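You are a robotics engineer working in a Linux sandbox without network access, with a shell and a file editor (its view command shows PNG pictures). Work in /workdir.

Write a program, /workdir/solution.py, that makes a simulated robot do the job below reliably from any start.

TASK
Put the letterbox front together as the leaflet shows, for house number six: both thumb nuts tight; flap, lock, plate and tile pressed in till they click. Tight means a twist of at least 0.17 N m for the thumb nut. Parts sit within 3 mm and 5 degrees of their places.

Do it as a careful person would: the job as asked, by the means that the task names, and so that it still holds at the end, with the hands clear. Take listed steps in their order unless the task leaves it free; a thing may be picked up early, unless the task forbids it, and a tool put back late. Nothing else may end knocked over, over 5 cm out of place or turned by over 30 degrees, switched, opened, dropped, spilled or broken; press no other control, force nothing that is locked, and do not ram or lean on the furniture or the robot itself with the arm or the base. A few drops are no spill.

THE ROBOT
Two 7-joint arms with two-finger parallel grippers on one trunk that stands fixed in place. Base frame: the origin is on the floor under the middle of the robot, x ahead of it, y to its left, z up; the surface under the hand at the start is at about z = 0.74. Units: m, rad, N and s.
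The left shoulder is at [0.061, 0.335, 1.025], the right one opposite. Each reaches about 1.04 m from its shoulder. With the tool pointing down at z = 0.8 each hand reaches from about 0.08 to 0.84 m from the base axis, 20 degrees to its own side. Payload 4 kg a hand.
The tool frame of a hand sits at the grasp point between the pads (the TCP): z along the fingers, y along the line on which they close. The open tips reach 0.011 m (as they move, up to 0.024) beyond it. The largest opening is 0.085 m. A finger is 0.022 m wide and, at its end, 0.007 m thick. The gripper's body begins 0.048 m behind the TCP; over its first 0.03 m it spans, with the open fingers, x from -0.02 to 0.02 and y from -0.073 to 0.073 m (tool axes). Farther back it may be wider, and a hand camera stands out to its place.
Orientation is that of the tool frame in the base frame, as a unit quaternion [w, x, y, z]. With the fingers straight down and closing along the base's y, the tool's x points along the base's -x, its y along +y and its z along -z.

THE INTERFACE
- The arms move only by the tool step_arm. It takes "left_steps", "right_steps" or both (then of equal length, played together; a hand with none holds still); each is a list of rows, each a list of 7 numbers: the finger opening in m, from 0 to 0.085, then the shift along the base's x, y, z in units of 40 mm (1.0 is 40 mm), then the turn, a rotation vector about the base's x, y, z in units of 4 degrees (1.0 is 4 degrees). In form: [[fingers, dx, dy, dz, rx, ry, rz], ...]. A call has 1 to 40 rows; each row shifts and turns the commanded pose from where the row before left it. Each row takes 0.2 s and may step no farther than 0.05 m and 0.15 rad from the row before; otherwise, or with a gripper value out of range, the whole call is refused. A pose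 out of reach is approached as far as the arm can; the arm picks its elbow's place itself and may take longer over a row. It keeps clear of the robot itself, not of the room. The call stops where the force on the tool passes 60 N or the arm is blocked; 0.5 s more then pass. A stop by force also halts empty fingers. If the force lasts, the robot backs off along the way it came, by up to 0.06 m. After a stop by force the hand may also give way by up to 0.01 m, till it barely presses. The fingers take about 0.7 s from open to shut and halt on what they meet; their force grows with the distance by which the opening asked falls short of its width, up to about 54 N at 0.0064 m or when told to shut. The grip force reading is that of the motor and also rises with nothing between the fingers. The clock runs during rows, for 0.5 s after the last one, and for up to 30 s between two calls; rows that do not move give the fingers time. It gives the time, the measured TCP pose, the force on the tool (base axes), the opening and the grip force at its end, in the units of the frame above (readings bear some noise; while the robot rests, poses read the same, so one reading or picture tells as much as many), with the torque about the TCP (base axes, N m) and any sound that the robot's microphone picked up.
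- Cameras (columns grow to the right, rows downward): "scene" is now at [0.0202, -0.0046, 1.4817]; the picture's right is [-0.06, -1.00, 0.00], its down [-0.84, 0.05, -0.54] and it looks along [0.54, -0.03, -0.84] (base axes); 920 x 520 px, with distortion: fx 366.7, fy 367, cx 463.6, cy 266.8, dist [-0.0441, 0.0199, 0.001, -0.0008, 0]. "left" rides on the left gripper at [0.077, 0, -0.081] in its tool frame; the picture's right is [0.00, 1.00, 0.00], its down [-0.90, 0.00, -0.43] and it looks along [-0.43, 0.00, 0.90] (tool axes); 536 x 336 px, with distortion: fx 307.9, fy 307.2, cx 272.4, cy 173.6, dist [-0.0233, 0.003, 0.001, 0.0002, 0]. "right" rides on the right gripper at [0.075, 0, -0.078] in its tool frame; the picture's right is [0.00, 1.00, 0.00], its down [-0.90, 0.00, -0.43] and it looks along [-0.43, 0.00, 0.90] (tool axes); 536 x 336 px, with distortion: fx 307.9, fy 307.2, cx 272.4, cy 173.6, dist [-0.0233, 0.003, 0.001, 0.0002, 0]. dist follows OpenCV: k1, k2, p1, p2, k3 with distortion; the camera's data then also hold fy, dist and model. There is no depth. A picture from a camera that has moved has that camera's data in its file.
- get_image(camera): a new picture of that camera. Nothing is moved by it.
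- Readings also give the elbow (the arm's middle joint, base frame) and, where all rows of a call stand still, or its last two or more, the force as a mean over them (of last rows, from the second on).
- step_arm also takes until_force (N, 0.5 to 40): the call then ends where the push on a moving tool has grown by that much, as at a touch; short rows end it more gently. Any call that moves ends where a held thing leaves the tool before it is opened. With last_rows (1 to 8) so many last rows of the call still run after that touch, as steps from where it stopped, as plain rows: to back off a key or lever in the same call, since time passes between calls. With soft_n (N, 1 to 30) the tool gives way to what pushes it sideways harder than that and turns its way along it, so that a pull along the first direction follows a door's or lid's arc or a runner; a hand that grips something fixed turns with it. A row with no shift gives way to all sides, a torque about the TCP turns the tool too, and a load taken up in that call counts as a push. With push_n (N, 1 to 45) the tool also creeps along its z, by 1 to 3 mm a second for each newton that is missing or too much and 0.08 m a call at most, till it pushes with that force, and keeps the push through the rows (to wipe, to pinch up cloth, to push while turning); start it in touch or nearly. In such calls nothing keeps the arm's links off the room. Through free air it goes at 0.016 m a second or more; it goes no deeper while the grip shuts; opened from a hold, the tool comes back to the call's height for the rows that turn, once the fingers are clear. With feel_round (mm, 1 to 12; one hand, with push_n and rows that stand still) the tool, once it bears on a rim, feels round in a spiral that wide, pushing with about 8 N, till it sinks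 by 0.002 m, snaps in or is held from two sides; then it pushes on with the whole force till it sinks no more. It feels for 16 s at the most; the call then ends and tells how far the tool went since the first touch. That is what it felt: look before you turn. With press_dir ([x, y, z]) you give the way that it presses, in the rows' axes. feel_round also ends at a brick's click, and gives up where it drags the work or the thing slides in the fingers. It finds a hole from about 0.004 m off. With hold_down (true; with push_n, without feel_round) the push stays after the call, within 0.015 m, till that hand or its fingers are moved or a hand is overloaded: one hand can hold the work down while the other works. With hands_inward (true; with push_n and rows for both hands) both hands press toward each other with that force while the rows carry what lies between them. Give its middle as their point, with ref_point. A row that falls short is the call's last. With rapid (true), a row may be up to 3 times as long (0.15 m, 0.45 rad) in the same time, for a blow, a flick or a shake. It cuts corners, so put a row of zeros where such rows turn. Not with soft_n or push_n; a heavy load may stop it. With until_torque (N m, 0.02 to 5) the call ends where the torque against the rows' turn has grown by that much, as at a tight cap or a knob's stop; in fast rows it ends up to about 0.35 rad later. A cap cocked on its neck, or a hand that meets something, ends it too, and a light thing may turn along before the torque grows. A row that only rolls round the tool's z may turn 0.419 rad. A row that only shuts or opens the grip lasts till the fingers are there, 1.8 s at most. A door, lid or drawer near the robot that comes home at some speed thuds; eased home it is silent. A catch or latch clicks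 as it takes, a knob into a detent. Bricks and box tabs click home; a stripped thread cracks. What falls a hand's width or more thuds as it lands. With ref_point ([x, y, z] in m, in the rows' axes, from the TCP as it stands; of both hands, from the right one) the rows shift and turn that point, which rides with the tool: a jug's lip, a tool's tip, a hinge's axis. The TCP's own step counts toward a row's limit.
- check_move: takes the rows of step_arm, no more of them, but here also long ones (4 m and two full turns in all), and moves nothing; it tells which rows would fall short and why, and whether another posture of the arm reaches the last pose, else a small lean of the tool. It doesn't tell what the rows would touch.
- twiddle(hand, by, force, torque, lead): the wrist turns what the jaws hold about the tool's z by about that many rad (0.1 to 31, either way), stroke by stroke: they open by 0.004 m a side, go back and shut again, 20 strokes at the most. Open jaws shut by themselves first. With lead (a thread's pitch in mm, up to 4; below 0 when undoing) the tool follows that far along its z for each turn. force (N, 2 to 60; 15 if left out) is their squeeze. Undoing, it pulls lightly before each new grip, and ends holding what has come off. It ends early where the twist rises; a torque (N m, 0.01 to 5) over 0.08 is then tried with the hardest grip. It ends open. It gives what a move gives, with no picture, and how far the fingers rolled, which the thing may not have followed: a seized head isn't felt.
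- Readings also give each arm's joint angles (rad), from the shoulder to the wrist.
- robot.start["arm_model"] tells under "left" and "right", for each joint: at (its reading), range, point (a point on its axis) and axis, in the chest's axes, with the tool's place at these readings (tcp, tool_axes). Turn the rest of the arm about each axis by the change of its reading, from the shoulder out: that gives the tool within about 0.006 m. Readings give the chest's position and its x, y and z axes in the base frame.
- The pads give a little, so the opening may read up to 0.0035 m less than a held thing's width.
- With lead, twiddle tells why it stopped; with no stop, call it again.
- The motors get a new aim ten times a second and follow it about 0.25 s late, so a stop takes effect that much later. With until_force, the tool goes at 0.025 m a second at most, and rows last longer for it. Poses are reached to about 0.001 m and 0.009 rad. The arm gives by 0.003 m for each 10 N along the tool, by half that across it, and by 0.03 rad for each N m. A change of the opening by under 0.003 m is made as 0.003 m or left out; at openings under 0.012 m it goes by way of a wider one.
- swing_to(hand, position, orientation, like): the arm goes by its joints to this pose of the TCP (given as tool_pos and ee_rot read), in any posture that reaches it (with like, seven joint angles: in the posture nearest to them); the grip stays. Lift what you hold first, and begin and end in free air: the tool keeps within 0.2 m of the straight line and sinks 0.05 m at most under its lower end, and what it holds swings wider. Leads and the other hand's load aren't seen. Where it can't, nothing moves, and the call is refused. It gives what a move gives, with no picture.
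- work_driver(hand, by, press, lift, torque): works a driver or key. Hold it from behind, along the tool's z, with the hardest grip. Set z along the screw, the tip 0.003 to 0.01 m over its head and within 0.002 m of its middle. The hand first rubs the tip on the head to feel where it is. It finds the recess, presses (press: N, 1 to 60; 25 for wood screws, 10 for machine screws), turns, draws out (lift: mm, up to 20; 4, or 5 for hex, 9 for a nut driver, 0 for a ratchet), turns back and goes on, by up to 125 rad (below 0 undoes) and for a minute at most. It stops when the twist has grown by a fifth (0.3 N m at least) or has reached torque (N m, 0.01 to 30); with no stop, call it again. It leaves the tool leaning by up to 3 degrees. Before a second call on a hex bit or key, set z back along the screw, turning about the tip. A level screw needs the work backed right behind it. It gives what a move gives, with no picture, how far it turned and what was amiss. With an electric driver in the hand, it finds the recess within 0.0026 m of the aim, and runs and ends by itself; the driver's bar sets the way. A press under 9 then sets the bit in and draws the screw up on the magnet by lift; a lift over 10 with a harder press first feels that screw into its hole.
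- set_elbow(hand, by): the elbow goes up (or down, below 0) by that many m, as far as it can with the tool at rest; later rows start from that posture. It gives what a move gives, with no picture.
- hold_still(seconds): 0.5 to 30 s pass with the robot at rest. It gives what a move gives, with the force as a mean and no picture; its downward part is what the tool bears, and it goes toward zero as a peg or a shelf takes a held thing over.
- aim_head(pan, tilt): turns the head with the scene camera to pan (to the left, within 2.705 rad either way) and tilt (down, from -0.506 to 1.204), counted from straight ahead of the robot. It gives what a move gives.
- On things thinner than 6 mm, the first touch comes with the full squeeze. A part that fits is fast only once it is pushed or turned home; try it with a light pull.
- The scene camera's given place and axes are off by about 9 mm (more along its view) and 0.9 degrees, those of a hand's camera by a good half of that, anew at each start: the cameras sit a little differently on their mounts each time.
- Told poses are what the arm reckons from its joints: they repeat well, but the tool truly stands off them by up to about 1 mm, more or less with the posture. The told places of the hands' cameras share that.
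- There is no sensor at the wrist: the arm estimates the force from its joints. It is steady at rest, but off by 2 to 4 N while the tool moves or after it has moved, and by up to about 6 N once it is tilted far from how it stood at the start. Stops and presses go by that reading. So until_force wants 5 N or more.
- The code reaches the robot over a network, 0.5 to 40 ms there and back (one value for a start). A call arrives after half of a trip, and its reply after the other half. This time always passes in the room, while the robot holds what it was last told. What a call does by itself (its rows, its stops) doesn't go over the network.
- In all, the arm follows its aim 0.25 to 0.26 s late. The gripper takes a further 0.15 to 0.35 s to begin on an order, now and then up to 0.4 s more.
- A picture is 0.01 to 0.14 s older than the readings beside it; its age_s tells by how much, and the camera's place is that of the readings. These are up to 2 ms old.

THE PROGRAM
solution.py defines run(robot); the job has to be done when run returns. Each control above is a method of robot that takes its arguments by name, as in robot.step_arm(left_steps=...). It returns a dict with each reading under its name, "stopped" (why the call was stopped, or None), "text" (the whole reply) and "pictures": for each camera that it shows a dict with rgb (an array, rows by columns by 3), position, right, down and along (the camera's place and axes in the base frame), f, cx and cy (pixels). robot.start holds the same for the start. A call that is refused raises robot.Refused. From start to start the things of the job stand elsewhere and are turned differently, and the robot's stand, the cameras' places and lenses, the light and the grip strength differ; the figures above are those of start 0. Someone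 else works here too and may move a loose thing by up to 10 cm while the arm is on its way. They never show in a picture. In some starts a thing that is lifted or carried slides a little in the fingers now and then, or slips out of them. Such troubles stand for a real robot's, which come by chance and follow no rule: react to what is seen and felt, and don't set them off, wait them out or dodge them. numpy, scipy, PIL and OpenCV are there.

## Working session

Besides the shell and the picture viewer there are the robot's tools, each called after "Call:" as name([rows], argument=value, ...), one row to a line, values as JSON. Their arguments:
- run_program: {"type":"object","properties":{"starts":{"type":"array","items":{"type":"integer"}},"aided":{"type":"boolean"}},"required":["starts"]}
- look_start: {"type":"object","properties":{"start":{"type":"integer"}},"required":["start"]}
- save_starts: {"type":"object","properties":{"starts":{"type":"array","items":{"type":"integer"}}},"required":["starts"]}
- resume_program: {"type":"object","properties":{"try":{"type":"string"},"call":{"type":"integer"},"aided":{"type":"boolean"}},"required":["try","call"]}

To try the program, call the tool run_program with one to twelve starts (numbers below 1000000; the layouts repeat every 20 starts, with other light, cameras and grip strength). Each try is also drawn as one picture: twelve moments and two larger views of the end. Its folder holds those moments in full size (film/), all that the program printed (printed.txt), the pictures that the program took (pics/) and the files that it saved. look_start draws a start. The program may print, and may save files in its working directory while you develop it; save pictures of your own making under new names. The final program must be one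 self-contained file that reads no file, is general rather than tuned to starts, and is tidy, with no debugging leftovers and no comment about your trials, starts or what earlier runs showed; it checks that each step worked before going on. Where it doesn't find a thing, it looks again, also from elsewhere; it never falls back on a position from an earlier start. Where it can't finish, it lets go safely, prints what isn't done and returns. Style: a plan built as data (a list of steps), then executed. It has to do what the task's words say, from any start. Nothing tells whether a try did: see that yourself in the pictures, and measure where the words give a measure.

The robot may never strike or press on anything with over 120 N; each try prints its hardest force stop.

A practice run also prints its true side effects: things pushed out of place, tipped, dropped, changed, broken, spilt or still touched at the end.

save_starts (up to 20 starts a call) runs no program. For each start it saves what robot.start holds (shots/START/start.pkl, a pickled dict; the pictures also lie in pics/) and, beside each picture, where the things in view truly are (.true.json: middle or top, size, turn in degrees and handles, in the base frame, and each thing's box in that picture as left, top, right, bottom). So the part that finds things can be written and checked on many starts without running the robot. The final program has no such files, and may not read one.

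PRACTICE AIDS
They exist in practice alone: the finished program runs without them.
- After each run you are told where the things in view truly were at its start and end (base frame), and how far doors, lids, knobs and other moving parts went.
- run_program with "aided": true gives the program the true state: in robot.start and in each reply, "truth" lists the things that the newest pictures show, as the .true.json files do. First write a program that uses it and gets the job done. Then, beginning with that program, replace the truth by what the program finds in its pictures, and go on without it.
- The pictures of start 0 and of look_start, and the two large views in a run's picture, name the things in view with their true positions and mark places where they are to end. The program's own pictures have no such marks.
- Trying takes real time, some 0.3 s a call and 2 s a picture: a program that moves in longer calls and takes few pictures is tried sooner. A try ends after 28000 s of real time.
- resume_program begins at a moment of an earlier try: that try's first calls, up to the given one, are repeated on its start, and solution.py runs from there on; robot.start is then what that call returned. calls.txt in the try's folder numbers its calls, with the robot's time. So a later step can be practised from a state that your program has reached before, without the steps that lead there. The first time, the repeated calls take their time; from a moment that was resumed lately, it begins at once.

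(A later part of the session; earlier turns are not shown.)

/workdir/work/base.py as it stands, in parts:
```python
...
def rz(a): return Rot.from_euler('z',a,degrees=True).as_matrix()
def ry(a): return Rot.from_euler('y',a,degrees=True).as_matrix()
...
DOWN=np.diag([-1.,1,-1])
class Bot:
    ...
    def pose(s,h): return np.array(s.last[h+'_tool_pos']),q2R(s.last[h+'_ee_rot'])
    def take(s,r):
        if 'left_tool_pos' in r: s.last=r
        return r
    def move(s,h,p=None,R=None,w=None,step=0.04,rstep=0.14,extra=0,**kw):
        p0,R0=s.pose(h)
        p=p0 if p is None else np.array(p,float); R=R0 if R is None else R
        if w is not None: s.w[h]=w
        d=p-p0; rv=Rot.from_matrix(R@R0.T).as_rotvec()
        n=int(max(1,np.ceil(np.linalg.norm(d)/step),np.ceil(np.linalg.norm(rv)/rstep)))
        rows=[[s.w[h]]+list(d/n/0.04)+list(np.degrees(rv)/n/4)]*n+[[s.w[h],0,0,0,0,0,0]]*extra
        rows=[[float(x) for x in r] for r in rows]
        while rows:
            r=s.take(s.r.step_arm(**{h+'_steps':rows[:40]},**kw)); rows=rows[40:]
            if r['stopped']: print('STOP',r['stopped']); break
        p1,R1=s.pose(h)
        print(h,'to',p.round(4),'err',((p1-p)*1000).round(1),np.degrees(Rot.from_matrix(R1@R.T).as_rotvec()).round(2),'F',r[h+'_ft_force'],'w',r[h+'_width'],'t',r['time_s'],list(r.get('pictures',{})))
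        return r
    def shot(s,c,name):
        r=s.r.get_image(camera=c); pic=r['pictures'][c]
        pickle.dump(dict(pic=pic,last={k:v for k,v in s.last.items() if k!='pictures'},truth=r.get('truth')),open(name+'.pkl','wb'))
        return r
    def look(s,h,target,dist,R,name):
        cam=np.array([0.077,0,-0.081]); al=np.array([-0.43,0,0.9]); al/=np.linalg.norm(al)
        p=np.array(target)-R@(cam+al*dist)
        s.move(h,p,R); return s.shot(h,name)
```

View /workdir/work/a.png

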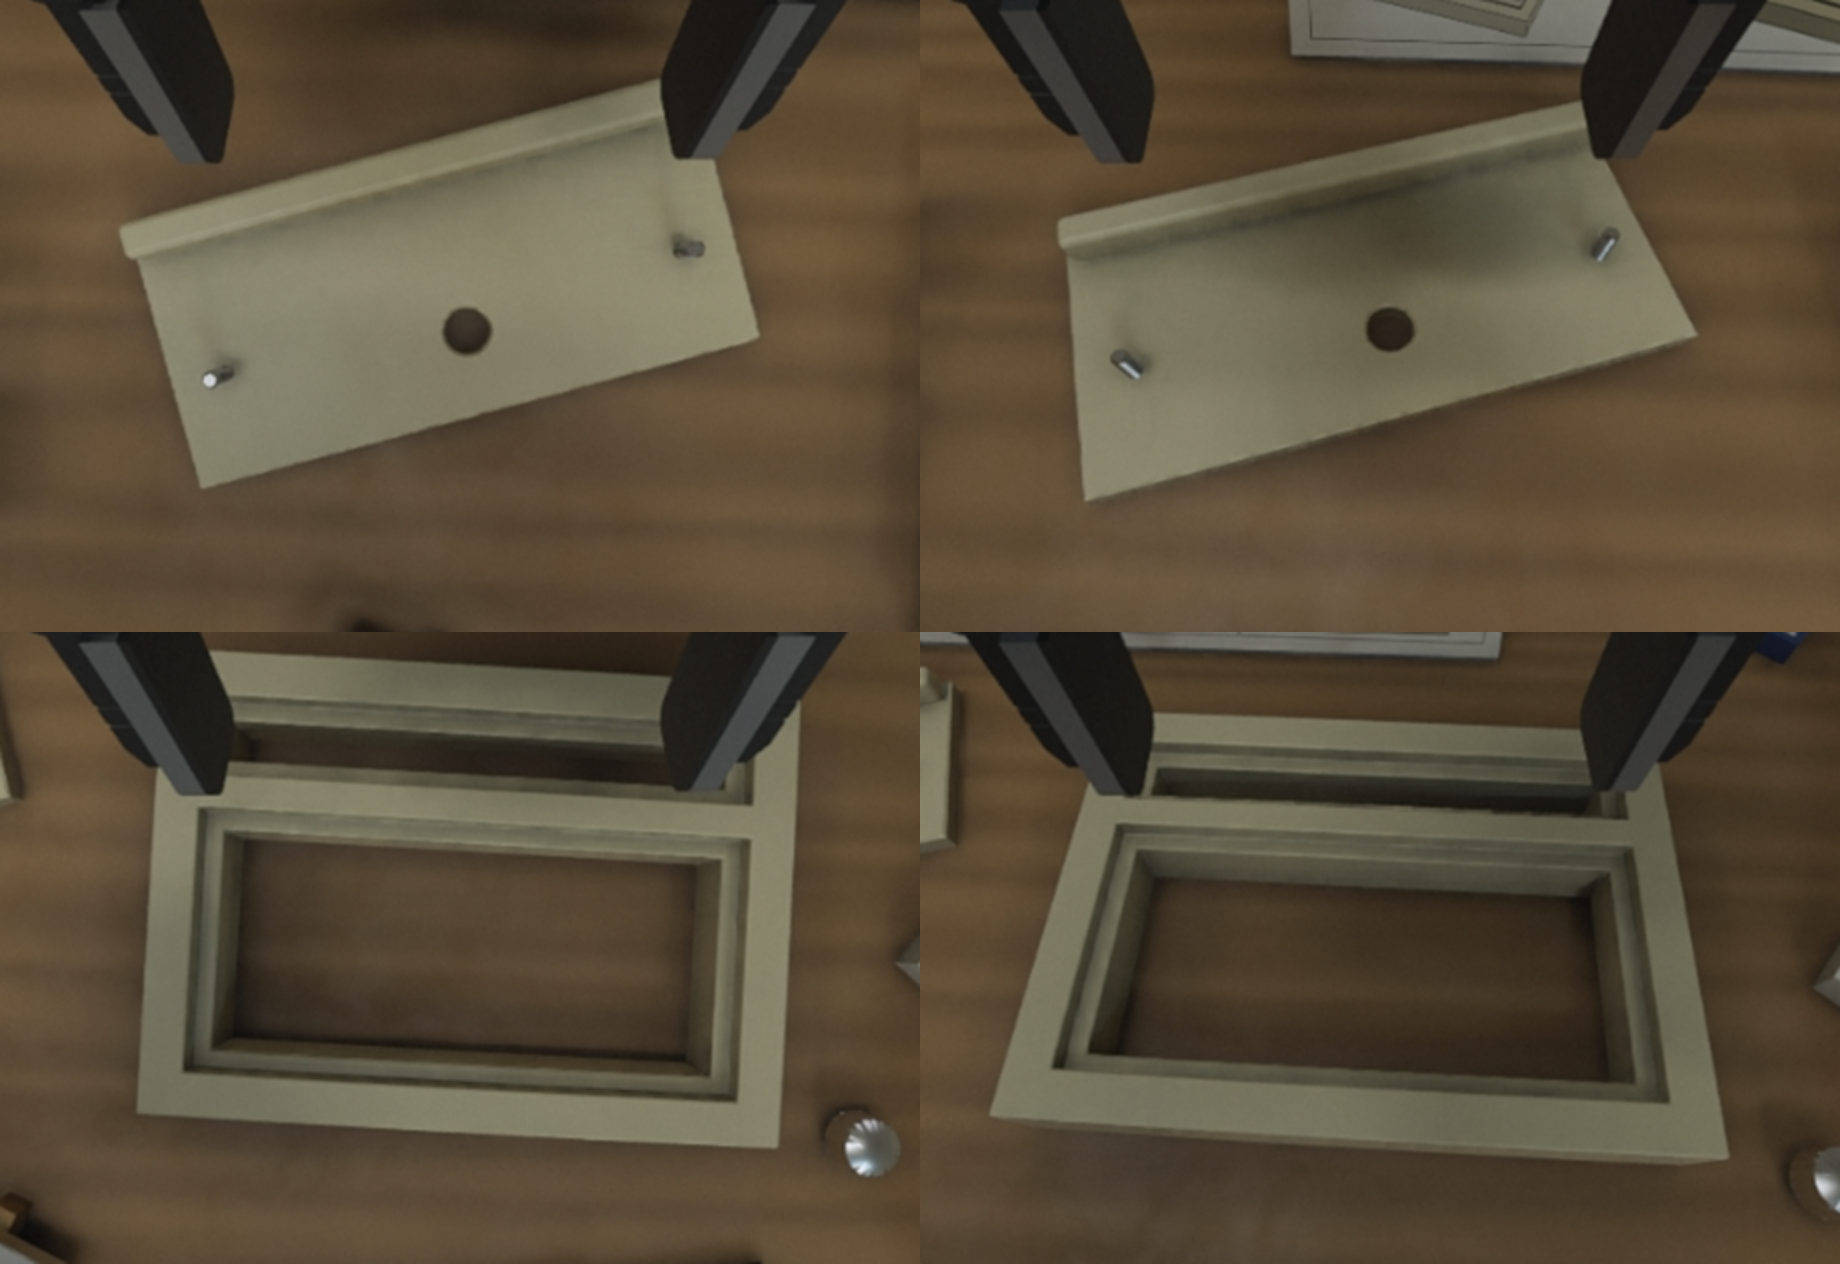

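View /workdir/work/b.png

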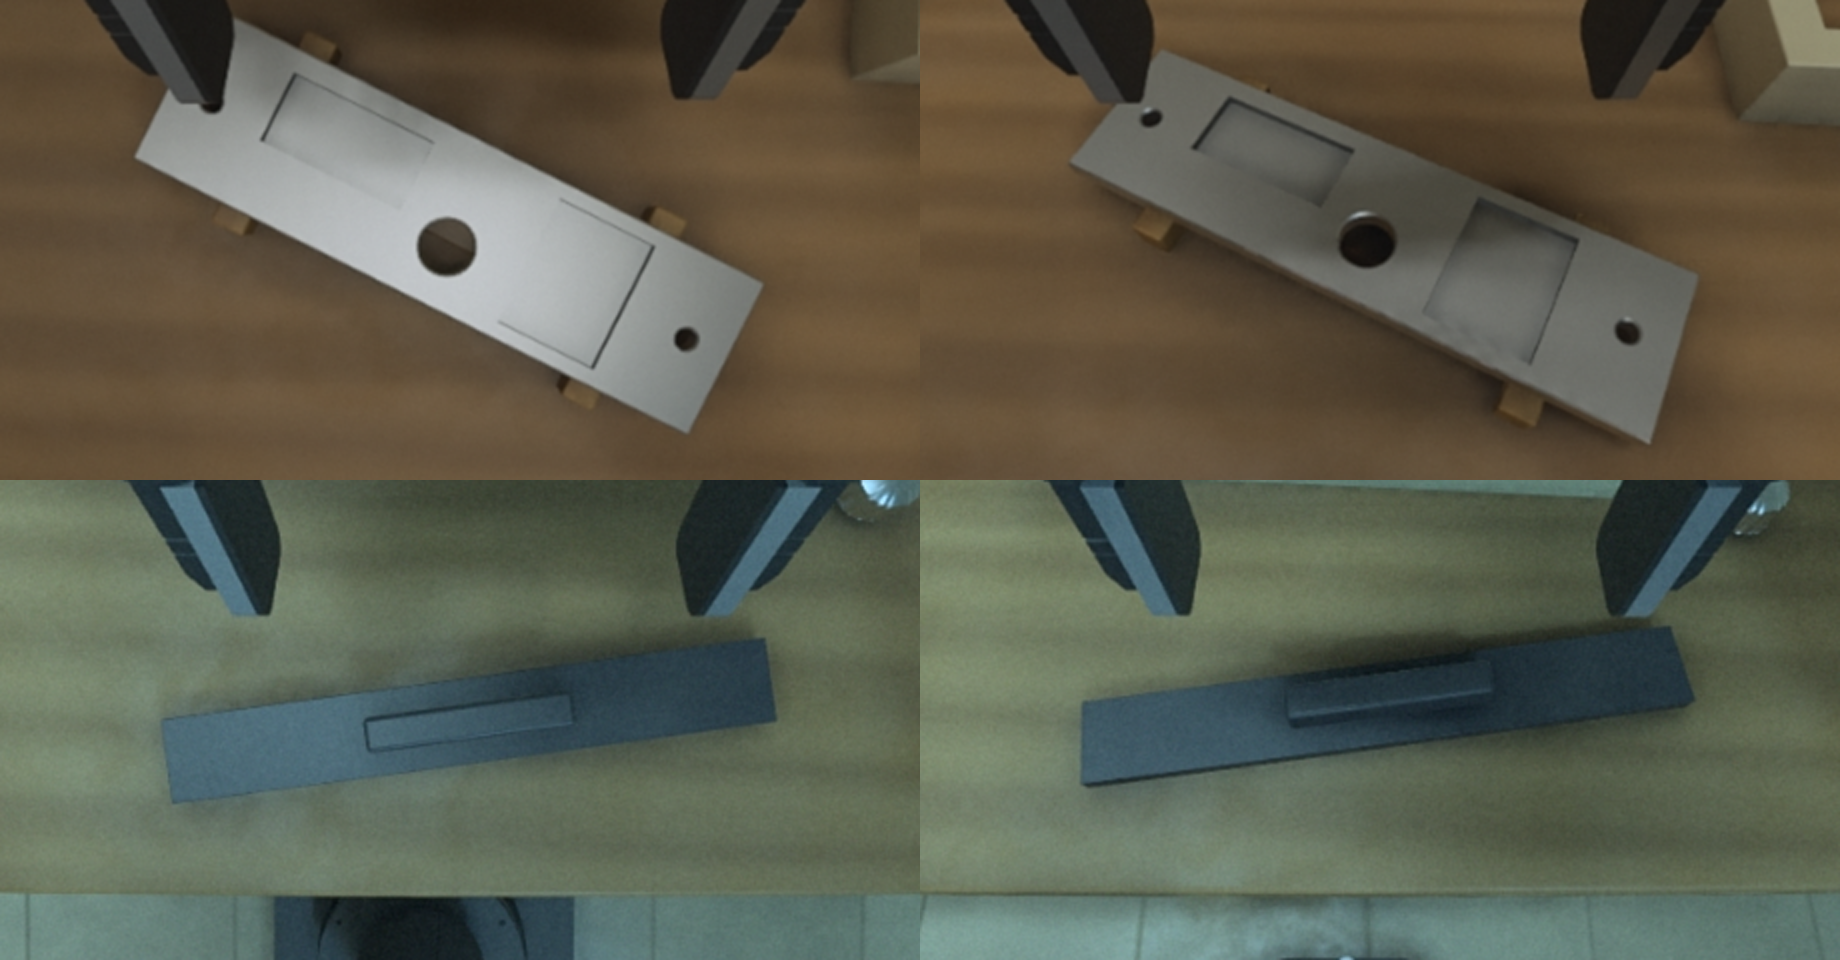

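View /workdir/work/c.png

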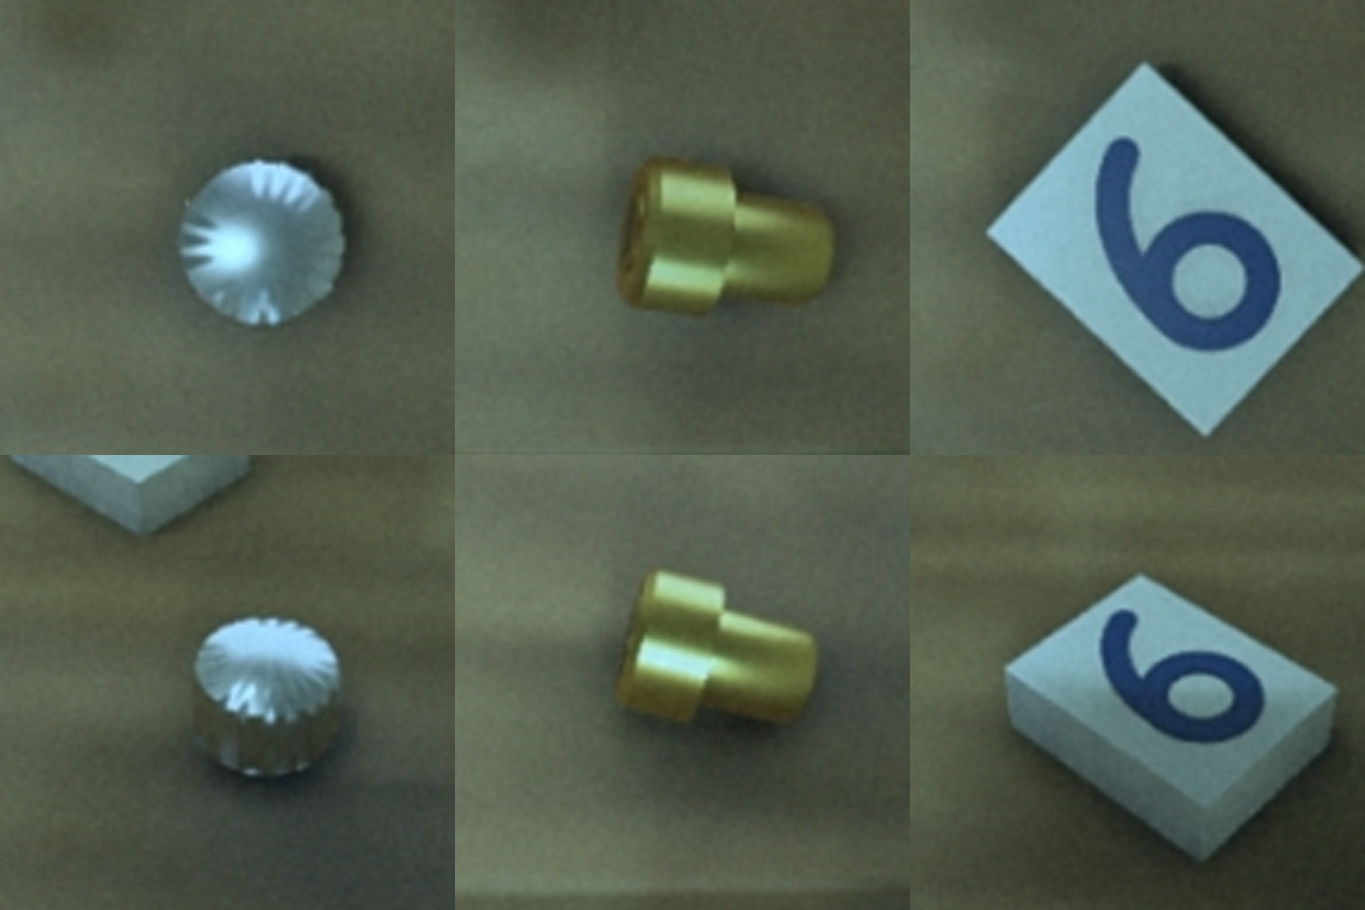

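View /workdir/work/d.png

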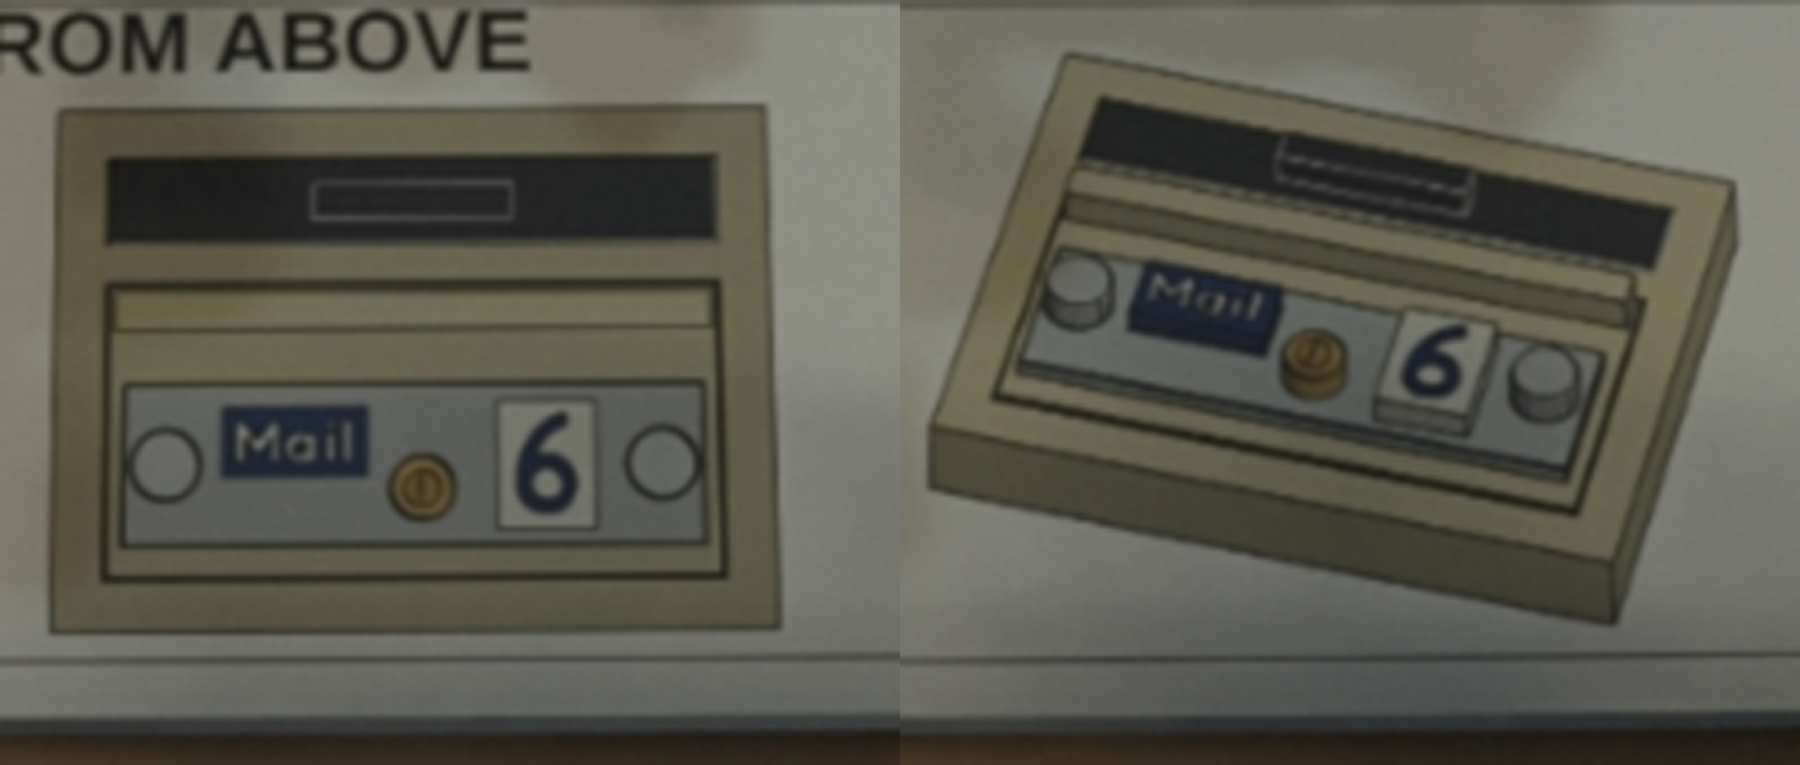

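```bash
cd /workdir; cat work/base.py > solution.py; cat >> solution.py <<'E'
def run(robot):
    b=Bot(robot)
    def rows(h,rr,**kw):
        r=b.take(robot.step_arm(**{h+'_steps':rr},**kw)); p,R=b.pose(h)
        print('  ',rr[0],len(rr),(p*1000).round(2),np.degrees(Rot.from_matrix(R@DOWN.T).as_rotvec()).round(2),r[h+'_ft_force'],r['time_s']); return r
    b.move('right',[0.4,-0.4,1.05],DOWN)
    b.move('left',[0.5,0.0,0.9],DOWN)
    print(repr(b.last['left_tool_pos']),repr(b.last['left_ee_rot']))
    for i in range(3): rows('left',[[0.085,0,0,0,0,0,0]])
    for i in range(5): rows('left',[[0.085,0.3/40,0,0,0,0,0]])
    for i in range(5): rows('left',[[0.085,0,-0.3/40,0,0,0,0]])
    for i in range(4): rows('left',[[0.085,0,0,0,0,0,0.05]])
    for i in range(4): b.move('left',[0.5,0.0,0.9],DOWN)
    for a in (90,-90,180,-180,270):
        r=robot.check_move(left_steps=[[0.085,0,0,0,0,0,a/8]]*2); print(a,r)
    r=robot.check_move(left_steps=[[0.085,5,0,0,0,0,0],[0.085,5,0,0,0,0,0],[0.085,-10,0,0,0,0,0]]); print(r)
    k=0
    for yaw in (0,60,120,180,240):
        for tilt,d in ((0,0.27),(20,0.30)):
            b.look('left',[0.53,-0.02,0.774],d,rz(yaw)@ry(tilt)@DOWN,f'frame_{k}'); k+=1
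        print(b.last['left_joint angles'])
    b.shot('scene','scene_a')
    k=0
    for yaw in (180,100,10):
        for tilt,d in ((-15,0.2),(15,0.2)):
            b.look('left',[0.6,0.293,0.75],d+0.03,rz(yaw)@ry(tilt)@DOWN,f'hatch_{k}'); k+=1
    k=0
    for yaw in (-20,60,150):
        for tilt,d in ((-10,0.19),(15,0.19)):
            b.look('left',[0.402,0.253,0.76],d,rz(yaw)@ry(tilt)@DOWN,f'panel_{k}'); k+=1
    b.move('left',[0.45,0.25,0.95],rz(90)@DOWN)
    b.shot('scene','scene_b')
    for w in (85,70,55,40,25,12,0):
        b.move('left',w=w/1000,extra=2); b.shot('left',f'fing_{w}')
    b.shot('scene','scene_c')
    b.move('left',[0.4,0.4,1.05],DOWN,w=0.085)
    k=0
    for yaw in (0,60,120,180):
        b.look('right',[0.53,-0.02,0.774],0.27,rz(yaw)@DOWN,f'rframe_{k}'); k+=1
        print(b.last['right_joint angles'])
    k=0
    for yaw in (188,98,8):
        for tilt in (-15,10):
            b.look('right',[0.345,-0.045,0.75],0.19,rz(yaw)@ry(tilt)@DOWN,f'flap_{k}'); k+=1
    b.look('right',[0.722,-0.261,0.75],0.16,DOWN,f'plate_0')
    b.look('right',[0.722,-0.261,0.75],0.16,rz(50)@DOWN,f'plate_1')
    b.look('right',[0.316,-0.252,0.75],0.15,rz(-90)@ry(-30)@DOWN,f'lock_0')
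E
```

```text
(no output)
```

Call:
run_program(starts=[0], aided=true)

```text
start 0: the program ran to its end; ended at 98 s after 118 calls; force stops 0; side effects: none; picture: runs/004_start0/film.png
truly, at the start (base frame, m): letterbox frame middle [0.534, -0.02, 0.757], turned -93.0 degrees; letterbox hatch middle [0.602, 0.293, 0.753], turned -75.0 degrees; face panel middle [0.402, 0.253, 0.756], turned -117.0 degrees; slot flap middle [0.345, -0.045, 0.75], turned -82.0 degrees; thumb nut middle [0.429, -0.189, 0.75], turned -31.0 degrees; thumb nut middle [0.421, -0.267, 0.75], turned -100.0 degrees; lock barrel middle [0.316, -0.252, 0.751], turned -99.0 degrees; mail plate middle [0.722, -0.261, 0.747], turned -40.0 degrees; number tile middle [0.504, -0.238, 0.747], turned -43.0 degrees; letterbox leaflet middle [0.804, 0.112, 0.873], turned -93.0 degrees; panel rest middle [0.402, 0.253, 0.746], turned -117.0 degrees; boxwood sprig middle [0.521, 0.5, 0.815], turned -90.0 degrees; boxwood sprig middle [0.601, 0.5, 0.815], turned -90.0 degrees
truly, at the end (base frame, m): letterbox frame middle [0.534, -0.02, 0.757], turned -93.0 degrees; letterbox hatch middle [0.602, 0.293, 0.753], turned -75.0 degrees; face panel middle [0.402, 0.253, 0.756], turned -117.0 degrees; slot flap middle [0.345, -0.045, 0.75], turned -82.0 degrees; thumb nut middle [0.429, -0.189, 0.75], turned -31.0 degrees; thumb nut middle [0.421, -0.267, 0.75], turned -100.0 degrees; lock barrel middle [0.316, -0.252, 0.751], turned -99.0 degrees; mail plate middle [0.722, -0.261, 0.747], turned -40.0 degrees; number tile middle [0.504, -0.238, 0.747], turned -43.0 degrees; boxwood sprig middle [0.521, 0.5, 0.815], turned -90.0 degrees; boxwood sprig middle [0.521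, 0.58, 0.815], turned -90.0 degrees; boxwood sprig middle [0.601, 0.5, 0.815], turned -90.0 degrees; pot lid middle [0.395, 0.54, 0.762], turned -90.0 degrees; panel rest middle [0.402, 0.253, 0.746], turned -117.0 degrees; boxwood sprig middle [0.601, 0.58, 0.815], turned -90.0 degrees; sprig block middle [0.56, 0.54, 0.76], turned -90.0 degrees
 [0.45   0.2492 0.9493] err [-0.1  0.2  0. ] [0.   0.   0.16] F [0.7, 0.7, -0.1] w 0.0853 t 62.2 []
left to [0.4499 0.2494 0.9493] err [0. 0. 0.] [0. 0. 0.] F [0.7, 0.8, 0.0] w 0.0705 t 63.7 []
left to [0.4499 0.2494 0.9493] err [0. 0. 0.] [0. 0. 0.] F [0.8, 0.7, 0.0] w 0.0551 t 65.2 []
left to [0.4499 0.2494 0.9493] err [0. 0. 0.] [0. 0. 0.] F [0.7, 0.8, 0.0] w 0.0403 t 66.7 []
left to [0.4499 0.2494 0.9493] err [0. 0. 0.] [0. 0. 0.] F [0.7, 0.7, 0.0] w 0.0252 t 68.2 []
left to [0.4499 0.2494 0.9493] err [0.  0.1 0. ] [0. 0. 0.] F [0.7, 0.7, 0.0] w 0.0125 t 69.9 []
left to [0.4499 0.2495 0.9493] err [ 0.  -0.1  0. ] [0. 0. 0.] F [0.7, 0.8, 0.0] w 0.0 t 71.6 []
left to [0.4  0.4  1.05] err [-0.2  0.9  0.6] [ 0.23  0.   -0.11] F [0.8, -0.2, -1.0] w 0.0848 t 75.0 []
right to [ 0.4906 -0.02    0.9366] err [ -4.2 -19.4   5.7] [-0.11  0.23  0.  ] F [0.6, 0.9, -0.2] w 0.0853 t 77.9 []
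[3.063, -1.049, 1.627, 1.435, 1.044, 1.593, 1.794]
right to [ 0.5103 -0.0541  0.9366] err [ 0.7 -0.4  0.1] [ 0.14  0.21 -0.25] F [-1.4, 0.4, -0.4] w 0.0853 t 80.0 []
[3.04, -1.175, 1.48, 1.396, 1.185, 1.717, 2.843]
right to [ 0.5497 -0.0541  0.9366] err [-31.8  -1.    0.3] [  0.48   0.13 -45.94] F [-0.1, 0.8, -0.4] w 0.0853 t 81.1 []
[3.06, -1.281, 1.323, 1.384, 1.321, 1.848, 3.06]
right to [ 0.5694 -0.02    0.9366] err [-51.4 -35.5   0.2] [   0.53    0.4  -105.53] F [-0.3, 1.2, 0.0] w 0.0853 t 81.8 []
[3.061, -1.29, 1.309, 1.384, 1.332, 1.861, 3.063]
right to [ 0.3729 -0.0411  0.8361] err [142.9 -15.5  99.4] [ -12.51  -10.88 -112.29] F [1.3, 1.3, -0.2] w 0.0853 t 82.6 []
right to [ 0.3342 -0.0465  0.8399] err [179.8  -9.8  94.9] [  10.07    8.38 -111.53] F [0.8, 1.2, -0.8] w 0.0853 t 83.3 []
right to [ 0.3489 -0.0729  0.8361] err [-0.9 -0.8 -0.3] [-0.1   0.13  0.28] F [0.6, 1.0, 0.8] w 0.0853 t 85.0 []
right to [ 0.3435 -0.0342  0.8399] err [  2.7 -16.7  -1.4] [10.79  1.51 -0.3 ] F [0.7, 0.4, 0.1] w 0.0853 t 86.3 []
right to [ 0.3171 -0.0489  0.8361] err [15.  -2.3  1.3] [-5.92  4.9  44.73] F [0.0, 2.3, -0.5] w 0.0853 t 88.2 []
right to [ 0.3558 -0.0435  0.8399] err [-19.7  -6.4  -1.4] [  6.61 -16.24  41.5 ] F [-0.5, 1.3, -1.8] w 0.0853 t 89.0 []
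right to [ 0.73   -0.261   0.8134] err [-0.4 -0.7 -0.3] [0.   0.23 0.11] F [-0.2, 1.2, -0.8] w 0.0853 t 92.0 []
right to [ 0.7272 -0.2549  0.8134] err [ 0.2 -3.4 -1. ] [  0.15  -0.06 -21.76] F [0.4, 1.1, -0.5] w 0.0853 t 93.9 []
right to [ 0.316  -0.2355  0.8032] err [ 0.1 -0.1 -0.3] [0.1  0.1  0.06] F [1.8, 1.7, -1.4] w 0.0853 t 98.2 []
```

```bash
cd /workdir; head -75 runs/004_start0/printed.txt | cut -c1-600
```

```text
right to [ 0.4  -0.4   1.05] err [-0.3 -0.1  0. ] [ 0.11 -0.34  0.11] F [0.4, 1.4, -0.1] w 0.0853 t 1.1 []
left to [0.5 0.  0.9] err [ 0.7  0.3 -0.2] [0.23 0.   0.11] F [-0.5, -0.1, 2.6] w 0.0853 t 2.4 []
[0.5007, 0.0003, 0.8998] [0.0, -0.001, 1.0, 0.002]
   [0.085, 0, 0, 0, 0, 0, 0] 1 [ 5.002e+02 -2.000e-01  8.997e+02] [0.   0.11 0.  ] [-0.7, -0.1, 1.8] 3.1
   [0.085, 0, 0, 0, 0, 0, 0] 1 [ 5.002e+02 -1.000e-01  8.998e+02] [0.   0.11 0.  ] [-0.7, 0.0, 1.6] 3.8
   [0.085, 0, 0, 0, 0, 0, 0] 1 [ 5.003e+02 -1.000e-01  8.998e+02] [0.   0.11 0.  ] [-0.8, 0.0, 1.8] 4.5
   [0.085, 0.0075, 0, 0, 0, 0, 0] 1 [ 5.002e+02 -1.000e-01  8.998e+02] [0.   0.11 0.  ] [-0.6, 0.0, 1.6] 5.2
   [0.085, 0.0075, 0, 0, 0, 0, 0] 1 [ 5.003e+02 -1.000e-01  8.998e+02] [0.   0.11 0.  ] [-0.8, 0.0, 1.5] 5.9
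   [0.085, 0.0075, 0, 0, 0, 0, 0] 1 [ 5.007e+02 -2.000e-01  8.999e+02] [0.   0.11 0.  ] [-0.3, 0.2, 1.8] 6.6
   [0.085, 0.0075, 0, 0, 0, 0, 0] 1 [ 5.017e+02 -2.000e-01  9.001e+02] [0.   0.11 0.  ] [-0.1, -0.1, 1.8] 7.3
   [0.085, 0.0075, 0, 0, 0, 0, 0] 1 [ 5.016e+02 -3.000e-01  9.000e+02] [0.   0.11 0.  ] [-0.1, -0.1, 1.8] 8.0
   [0.085, 0, -0.0075, 0, 0, 0, 0] 1 [ 5.017e+02 -3.000e-01  9.001e+02] [0.   0.11 0.  ] [-0.1, 0.0, 1.8] 8.8
   [0.085, 0, -0.0075, 0, 0, 0, 0] 1 [ 5.017e+02 -3.000e-01  9.001e+02] [0.   0.11 0.  ] [-0.1, 0.0, 1.9] 9.4
   [0.085, 0, -0.0075, 0, 0, 0, 0] 1 [501.7  -1.2 900. ] [0.   0.11 0.  ] [-0.3, -0.2, 1.4] 10.2
   [0.085, 0, -0.0075, 0, 0, 0, 0] 1 [501.7  -1.2 900. ] [0.   0.11 0.  ] [-0.1, -0.2, 1.5] 10.8
   [0.085, 0, -0.0075, 0, 0, 0, 0] 1 [501.7  -1.2 900.1] [0.   0.11 0.  ] [-0.2, -0.2, 1.4] 11.6
   [0.085, 0, 0, 0, 0, 0, 0.05] 1 [501.7  -1.1 900.1] [0.   0.11 0.  ] [-0.1, -0.2, 1.4] 12.2
   [0.085, 0, 0, 0, 0, 0, 0.05] 1 [501.6  -1.2 899.9] [0.   0.11 0.46] [-0.8, 0.1, 1.4] 12.9
   [0.085, 0, 0, 0, 0, 0, 0.05] 1 [501.7  -1.2 900.1] [0.   0.11 0.46] [-0.8, 0.1, 1.3] 13.7
   [0.085, 0, 0, 0, 0, 0, 0.05] 1 [501.7  -1.1 900.1] [0.   0.11 0.46] [-0.7, 0.1, 1.4] 14.3
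left to [0.5 0.  0.9] err [ 0.1 -1.2 -0.3] [0.   0.11 0.46] F [-0.6, -0.9, 1.5] w 0.0853 t 15.1 []
left to [0.5 0.  0.9] err [0.4 0.5 0.6] [ 0.   -0.46  0.  ] F [-1.3, -1.0, 1.4] w 0.0853 t 15.8 []
left to [0.5 0.  0.9] err [-0.5  0.5 -0.1] [0. 0. 0.] F [-1.0, -0.5, 1.6] w 0.0853 t 16.5 []
left to [0.5 0.  0.9] err [-0.5 -0.4 -0.3] [0. 0. 0.] F [-1.6, -0.1, 0.6] w 0.0853 t 17.2 []
90 {'stopped': None, 'text': 'every row is in reach', 'every row is in reach': '', 'truth': [{'name': 'letterbox frame', 'centre': [0.534, -0.02, 0.757], 'size': [0.25, 0.182, 0.034], 'yaw': -93.0, 'tilt': 0, 'foot_top_z': [0.74, 0.774]}, {'name': 'letterbox hatch', 'centre': [0.602, 0.293, 0.753], 'size': [0.214, 0.102, 0.026], 'yaw': -75.0, 'tilt': 0, 'foot_top_z': [0.74, 0.766]}, {'name': 'face panel', 'centre': [0.402, 0.253, 0.756], 'size': [0.202, 0.056, 0.008], 'yaw': -117.0, 'tilt': 0, 'foot_top_z': [0.752, 0.76]}, {'name': 'slot flap', 'centre': [0.345, -0.045, 0.75], 'size': [0.214, 
-90 {'stopped': None, 'text': 'left hand would fall short: row 2 (row 2: joint 6, 7 at its end (1 is at the shoulder); short by 0.001 m and 0.175 rad; another posture of the arm reaches the last pose)', 'left hand would fall short': 'row 2 (row 2: joint 6, 7 at its end (1 is at the shoulder); short by 0.001 m and 0.175 rad; another posture of the arm reaches the last pose)', 'truth': [{'name': 'letterbox frame', 'centre': [0.534, -0.02, 0.757], 'size': [0.25, 0.182, 0.034], 'yaw': -93.0, 'tilt': 0, 'foot_top_z': [0.74, 0.774]}, {'name': 'letterbox hatch', 'centre': [0.602, 0.293, 0.753], 'size
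180 {'stopped': None, 'text': 'every row is in reach', 'every row is in reach': '', 'truth': [{'name': 'letterbox frame', 'centre': [0.534, -0.02, 0.757], 'size': [0.25, 0.182, 0.034], 'yaw': -93.0, 'tilt': 0, 'foot_top_z': [0.74, 0.774]}, {'name': 'letterbox hatch', 'centre': [0.602, 0.293, 0.753], 'size': [0.214, 0.102, 0.026], 'yaw': -75.0, 'tilt': 0, 'foot_top_z': [0.74, 0.766]}, {'name': 'face panel', 'centre': [0.402, 0.253, 0.756], 'size': [0.202, 0.056, 0.008], 'yaw': -117.0, 'tilt': 0, 'foot_top_z': [0.752, 0.76]}, {'name': 'slot flap', 'centre': [0.345, -0.045, 0.75], 'size': [0.214,
-180 {'stopped': None, 'text': 'left hand would fall short: row 1, 2 (row 1: joint 6, 7 at its end (1 is at the shoulder); short by 0.001 m and 0.175 rad; another posture of the arm reaches the last pose)', 'left hand would fall short': 'row 1, 2 (row 1: joint 6, 7 at its end (1 is at the shoulder); short by 0.001 m and 0.175 rad; another posture of the arm reaches the last pose)', 'truth': [{'name': 'letterbox frame', 'centre': [0.534, -0.02, 0.757], 'size': [0.25, 0.182, 0.034], 'yaw': -93.0, 'tilt': 0, 'foot_top_z': [0.74, 0.774]}, {'name': 'letterbox hatch', 'centre': [0.602, 0.293, 0.753]
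270 {'stopped': None, 'text': 'every row is in reach', 'every row is in reach': '', 'truth': [{'name': 'letterbox frame', 'centre': [0.534, -0.02, 0.757], 'size': [0.25, 0.182, 0.034], 'yaw': -93.0, 'tilt': 0, 'foot_top_z': [0.74, 0.774]}, {'name': 'letterbox hatch', 'centre': [0.602, 0.293, 0.753], 'size': [0.214, 0.102, 0.026], 'yaw': -75.0, 'tilt': 0, 'foot_top_z': [0.74, 0.766]}, {'name': 'face panel', 'centre': [0.402, 0.253, 0.756], 'size': [0.202, 0.056, 0.008], 'yaw': -117.0, 'tilt': 0, 'foot_top_z': [0.752, 0.76]}, {'name': 'slot flap', 'centre': [0.345, -0.045, 0.75], 'size': [0.214,
{'stopped': None, 'text': 'left hand would fall short: row 1, 2, 3 (row 1: joint 4 at its end (1 is at the shoulder); short by 0.009 m and 0.0 rad; another posture of the arm reaches the last pose)', 'left hand would fall short': 'row 1, 2, 3 (row 1: joint 4 at its end (1 is at the shoulder); short by 0.009 m and 0.0 rad; another posture of the arm reaches the last pose)', 'truth': [{'name': 'letterbox frame', 'centre': [0.534, -0.02, 0.757], 'size': [0.25, 0.182, 0.034], 'yaw': -93.0, 'tilt': 0, 'foot_top_z': [0.74, 0.774]}, {'name': 'letterbox hatch', 'centre': [0.602, 0.293, 0.753], 'size':
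left to [ 0.4906 -0.02    0.9366] err [ 0.7 -0.2  0.6] [0. 0. 0.] F [-0.7, 1.6, 0.3] w 0.0853 t 18.1 []
left to [ 0.5457 -0.02    0.9701] err [-1.   0.5 -0.9] [ 0.11  0.17 -0.02] F [0.3, -0.1, 0.0] w 0.0853 t 19.5 []
[0.473, 1.134, -0.475, 0.3, 0.215, 2.021, 2.464]
left to [ 0.5103 -0.0541  0.9366] err [0.7 0.2 1.1] [-0.2  -0.11  0.  ] F [1.2, 0.2, 0.5] w 0.0853 t 21.8 []
left to [ 0.5379 -0.0064  0.9701] err [ 0.  -0.4 -0.2] [ 0.09 -0.02 -0.21] F [-1.1, 0.4, 1.1] w 0.0853 t 23.1 []
[0.243, 0.77, -0.41, 1.079, -0.066, 1.333, 1.566]
left to [ 0.5497 -0.0541  0.9366] err [ 1.  -0.4 -0.2] [-0.16 -0.04  0.16] F [0.0, 1.5, 0.8] w 0.0853 t 25.4 []
left to [ 0.5221 -0.0064  0.9701] err [-0.7  0.2 -0.3] [ 0.1  -0.    0.06] F [0.1, -0.5, -0.8] w 0.0853 t 26.5 []
[0.45, 0.485, -0.134, 1.543, -0.134, 0.813, 0.565]
left to [ 0.5694 -0.02    0.9366] err [ 0.6  0.8 -0.3] [ 0.11 -0.   -0.11] F [-0.5, 0.0, 0.6] w 0.0853 t 28.6 []
left to [ 0.5143 -0.02    0.9701] err [-0.1  0.4  0.9] [-0.13  0.3   0.09] F [0.5, 0.0, -1.0] w 0.0853 t 29.7 []
[1.021, 0.527, 0.38, 1.487, 0.044, 0.894, -0.738]
left to [0.5497 0.0141 0.9366] err [-0.9 -0.8 -0.7] [0.1  0.06 0.1 ] F [1.0, -0.3, -0.2] w 0.0853 t 31.8 []
left to [ 0.5221 -0.0336  0.9701] err [-0.2 -0.8  0.2] [-0.02 -0.35 -0.1 ] F [-1.6, 0.7, 0.9] w 0.0853 t 33.1 []
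[1.096, 0.843, 0.628, 0.969, -0.105, 1.471, -1.67]
left to [0.6541 0.293  0.8665] err [-0.4  0.3 -0.9] [-0.16  0.06 -0.33] F [2.0, -0.5, 0.1] w 0.0853 t 35.6 []
left to [0.5886 0.293  0.878 ] err [0.2 0.1 1.4] [-0.01 -0.06  0.11] F [-1.4, 0.6, 0.6] w 0.0853 t 37.2 []
left to [0.6094 0.2397 0.8665] err [ 1.  -1.  -0.9] [ 0.12 -0.39 -0.15] F [-0.4, 1.9, -0.2] w 0.0853 t 39.9 []
left to [0.598  0.3042 0.878 ] err [-0.  -0.3 -0.8] [-0.02  0.05  0.31] F [-1.8, 1.2, 0.5] w 0.0853 t 42.0 []
left to [0.5467 0.2836 0.8665] err [-0.7  0.6  0.6] [ 0.3   0.38 -0.23] F [-1.3, 0.7, 0.0] w 0.0853 t 45.6 []
left to [0.6112 0.295  0.878 ] err [-0.1  0.2 -0.4] [0.19 0.02 0.28] F [0.1, 0.0, -0.4] w 0.0853 t 47.3 []
left to [0.3827 0.26   0.8482] err [-0.1 -0.1  0.6] [-0.36 -0.19 -0.14] F [1.2, 1.3, -2.2] w 0.0853 t 49.3 []
left to [0.4195 0.2466 0.8486] err [-0.4 -0.1  0.2] [ 0.11 -0.08 -0.23] F [-0.6, 0.3, -0.2] w 0.0853 t 50.7 []
left to [0.3917 0.2352 0.8482] err [ 0.8  0.7 -0.2] [-0.45 -0.07  0.21] F [0.9, 0.5, 0.3] w 0.0853 t 53.4 []
left to [0.4113 0.2692 0.8486] err [-0.8 -1.  -0.4] [ 0.23 -0.16 -0.25] F [0.8, -0.1, 0.3] w 0.0853 t 54.7 []
left to [0.4198 0.2427 0.8482] err [ 0.4  0.9 -0. ] [ 0.05 -0.03  0.08] F [-1.7, 0.7, 0.5] w 0.0853 t 57.6 []
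left to [0.3858 0.2623 0.8486] err [0.2 0.3 0.3] [0.11 0.1  0.08] F [-0.2, -0.3, -1.3] w 0.0853 t 58.9 []
left to [0.45 0.25 0.95] err [ 0.  -0.8 -0.7] [-0.08  0.08 -0.16] F [0.6, 0.6, 0.0] w 0.0853 t 61.0 []
left to [0.45   0.2492 0.9493] err [-0.1  0.2  0. ] [0.   0.   0.16] F [0.7, 0.7, -0.1] w 0.0853 t 62.2 []
left to [0.4499 0.2494 0.9493] err [0. 0. 0.] [0. 0. 0.] F [0.7, 0.8, 0.0] w 0.0705 t 63.7 []
left to [0.4499 0.2494 0.9493] err [0. 0. 0.] [0. 0. 0.] F [0.8, 0.7, 0.0] w 0.0551 t 65.2 []
left to [0.4499 0.2494 0.9493] err [0. 0. 0.] [0. 0. 0.] F [0.7, 0.8, 0.0] w 0.0403 t 66.7 []
left to [0.4499 0.2494 0.9493] err [0. 0. 0.] [0. 0. 0.] F [0.7, 0.7, 0.0] w 0.0252 t 68.2 []
left to [0.4499 0.2494 0.9493] err [0.  0.1 0. ] [0. 0. 0.] F [0.7, 0.7, 0.0] w 0.0125 t 69.9 []
left to [0.4499 0.2495 0.9493] err [ 0.  -0.1  0. ] [0. 0. 0.] F [0.7, 0.8, 0.0] w 0.0 t 71.6 []
left to [0.4  0.4  1.05] err [-0.2  0.9  0.6] [ 0.23  0.   -0.11] F [0.8, -0.2, -1.0] w 0.0848 t 75.0 []
right to [ 0.4906 -0.02    0.9366] err [ -4.2 -19.4   5.7] [-0.11  0.23  0.  ] F [0.6, 0.9, -0.2] w 0.0853 t 77.9 []
[3.063, -1.049, 1.627, 1.435, 1.044, 1.593, 1.794]
right to [ 0.5103 -0.0541  0.9366] err [ 0.7 -0.4  0.1] [ 0.14  0.21 -0.25] F [-1.4, 0.4, -0.4] w 0.0853 t 80.0 []
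[3.04, -1.175, 1.48, 1.396, 1.185, 1.717, 2.843]
right to [ 0.5497 -0.0541  0.9366] err [-31.8  -1.    0.3] [  0.48   0.13 -45.94] F [-0.1, 0.8, -0.4] w 0.0853 t 81.1 []
[3.06, -1.281, 1.323, 1.384, 1.321, 1.848, 3.06]
right to [ 0.5694 -0.02    0.9366] err [-51.4 -35.5   0.2] [   0.53    0.4  -105.53] F [-0.3, 1.2, 0.0] w 0.0853 t 81.8 []
[3.061, -1.29, 1.309, 1.384, 1.332, 1.861, 3.063]
right to [ 0.3729 -0.0411  0.8361] err [142.9 -15.5  99.4] [ -12.51  -10.88 -112.29] F [1.3, 1.3, -0.2] w 0.0853 t 82.6 []
```

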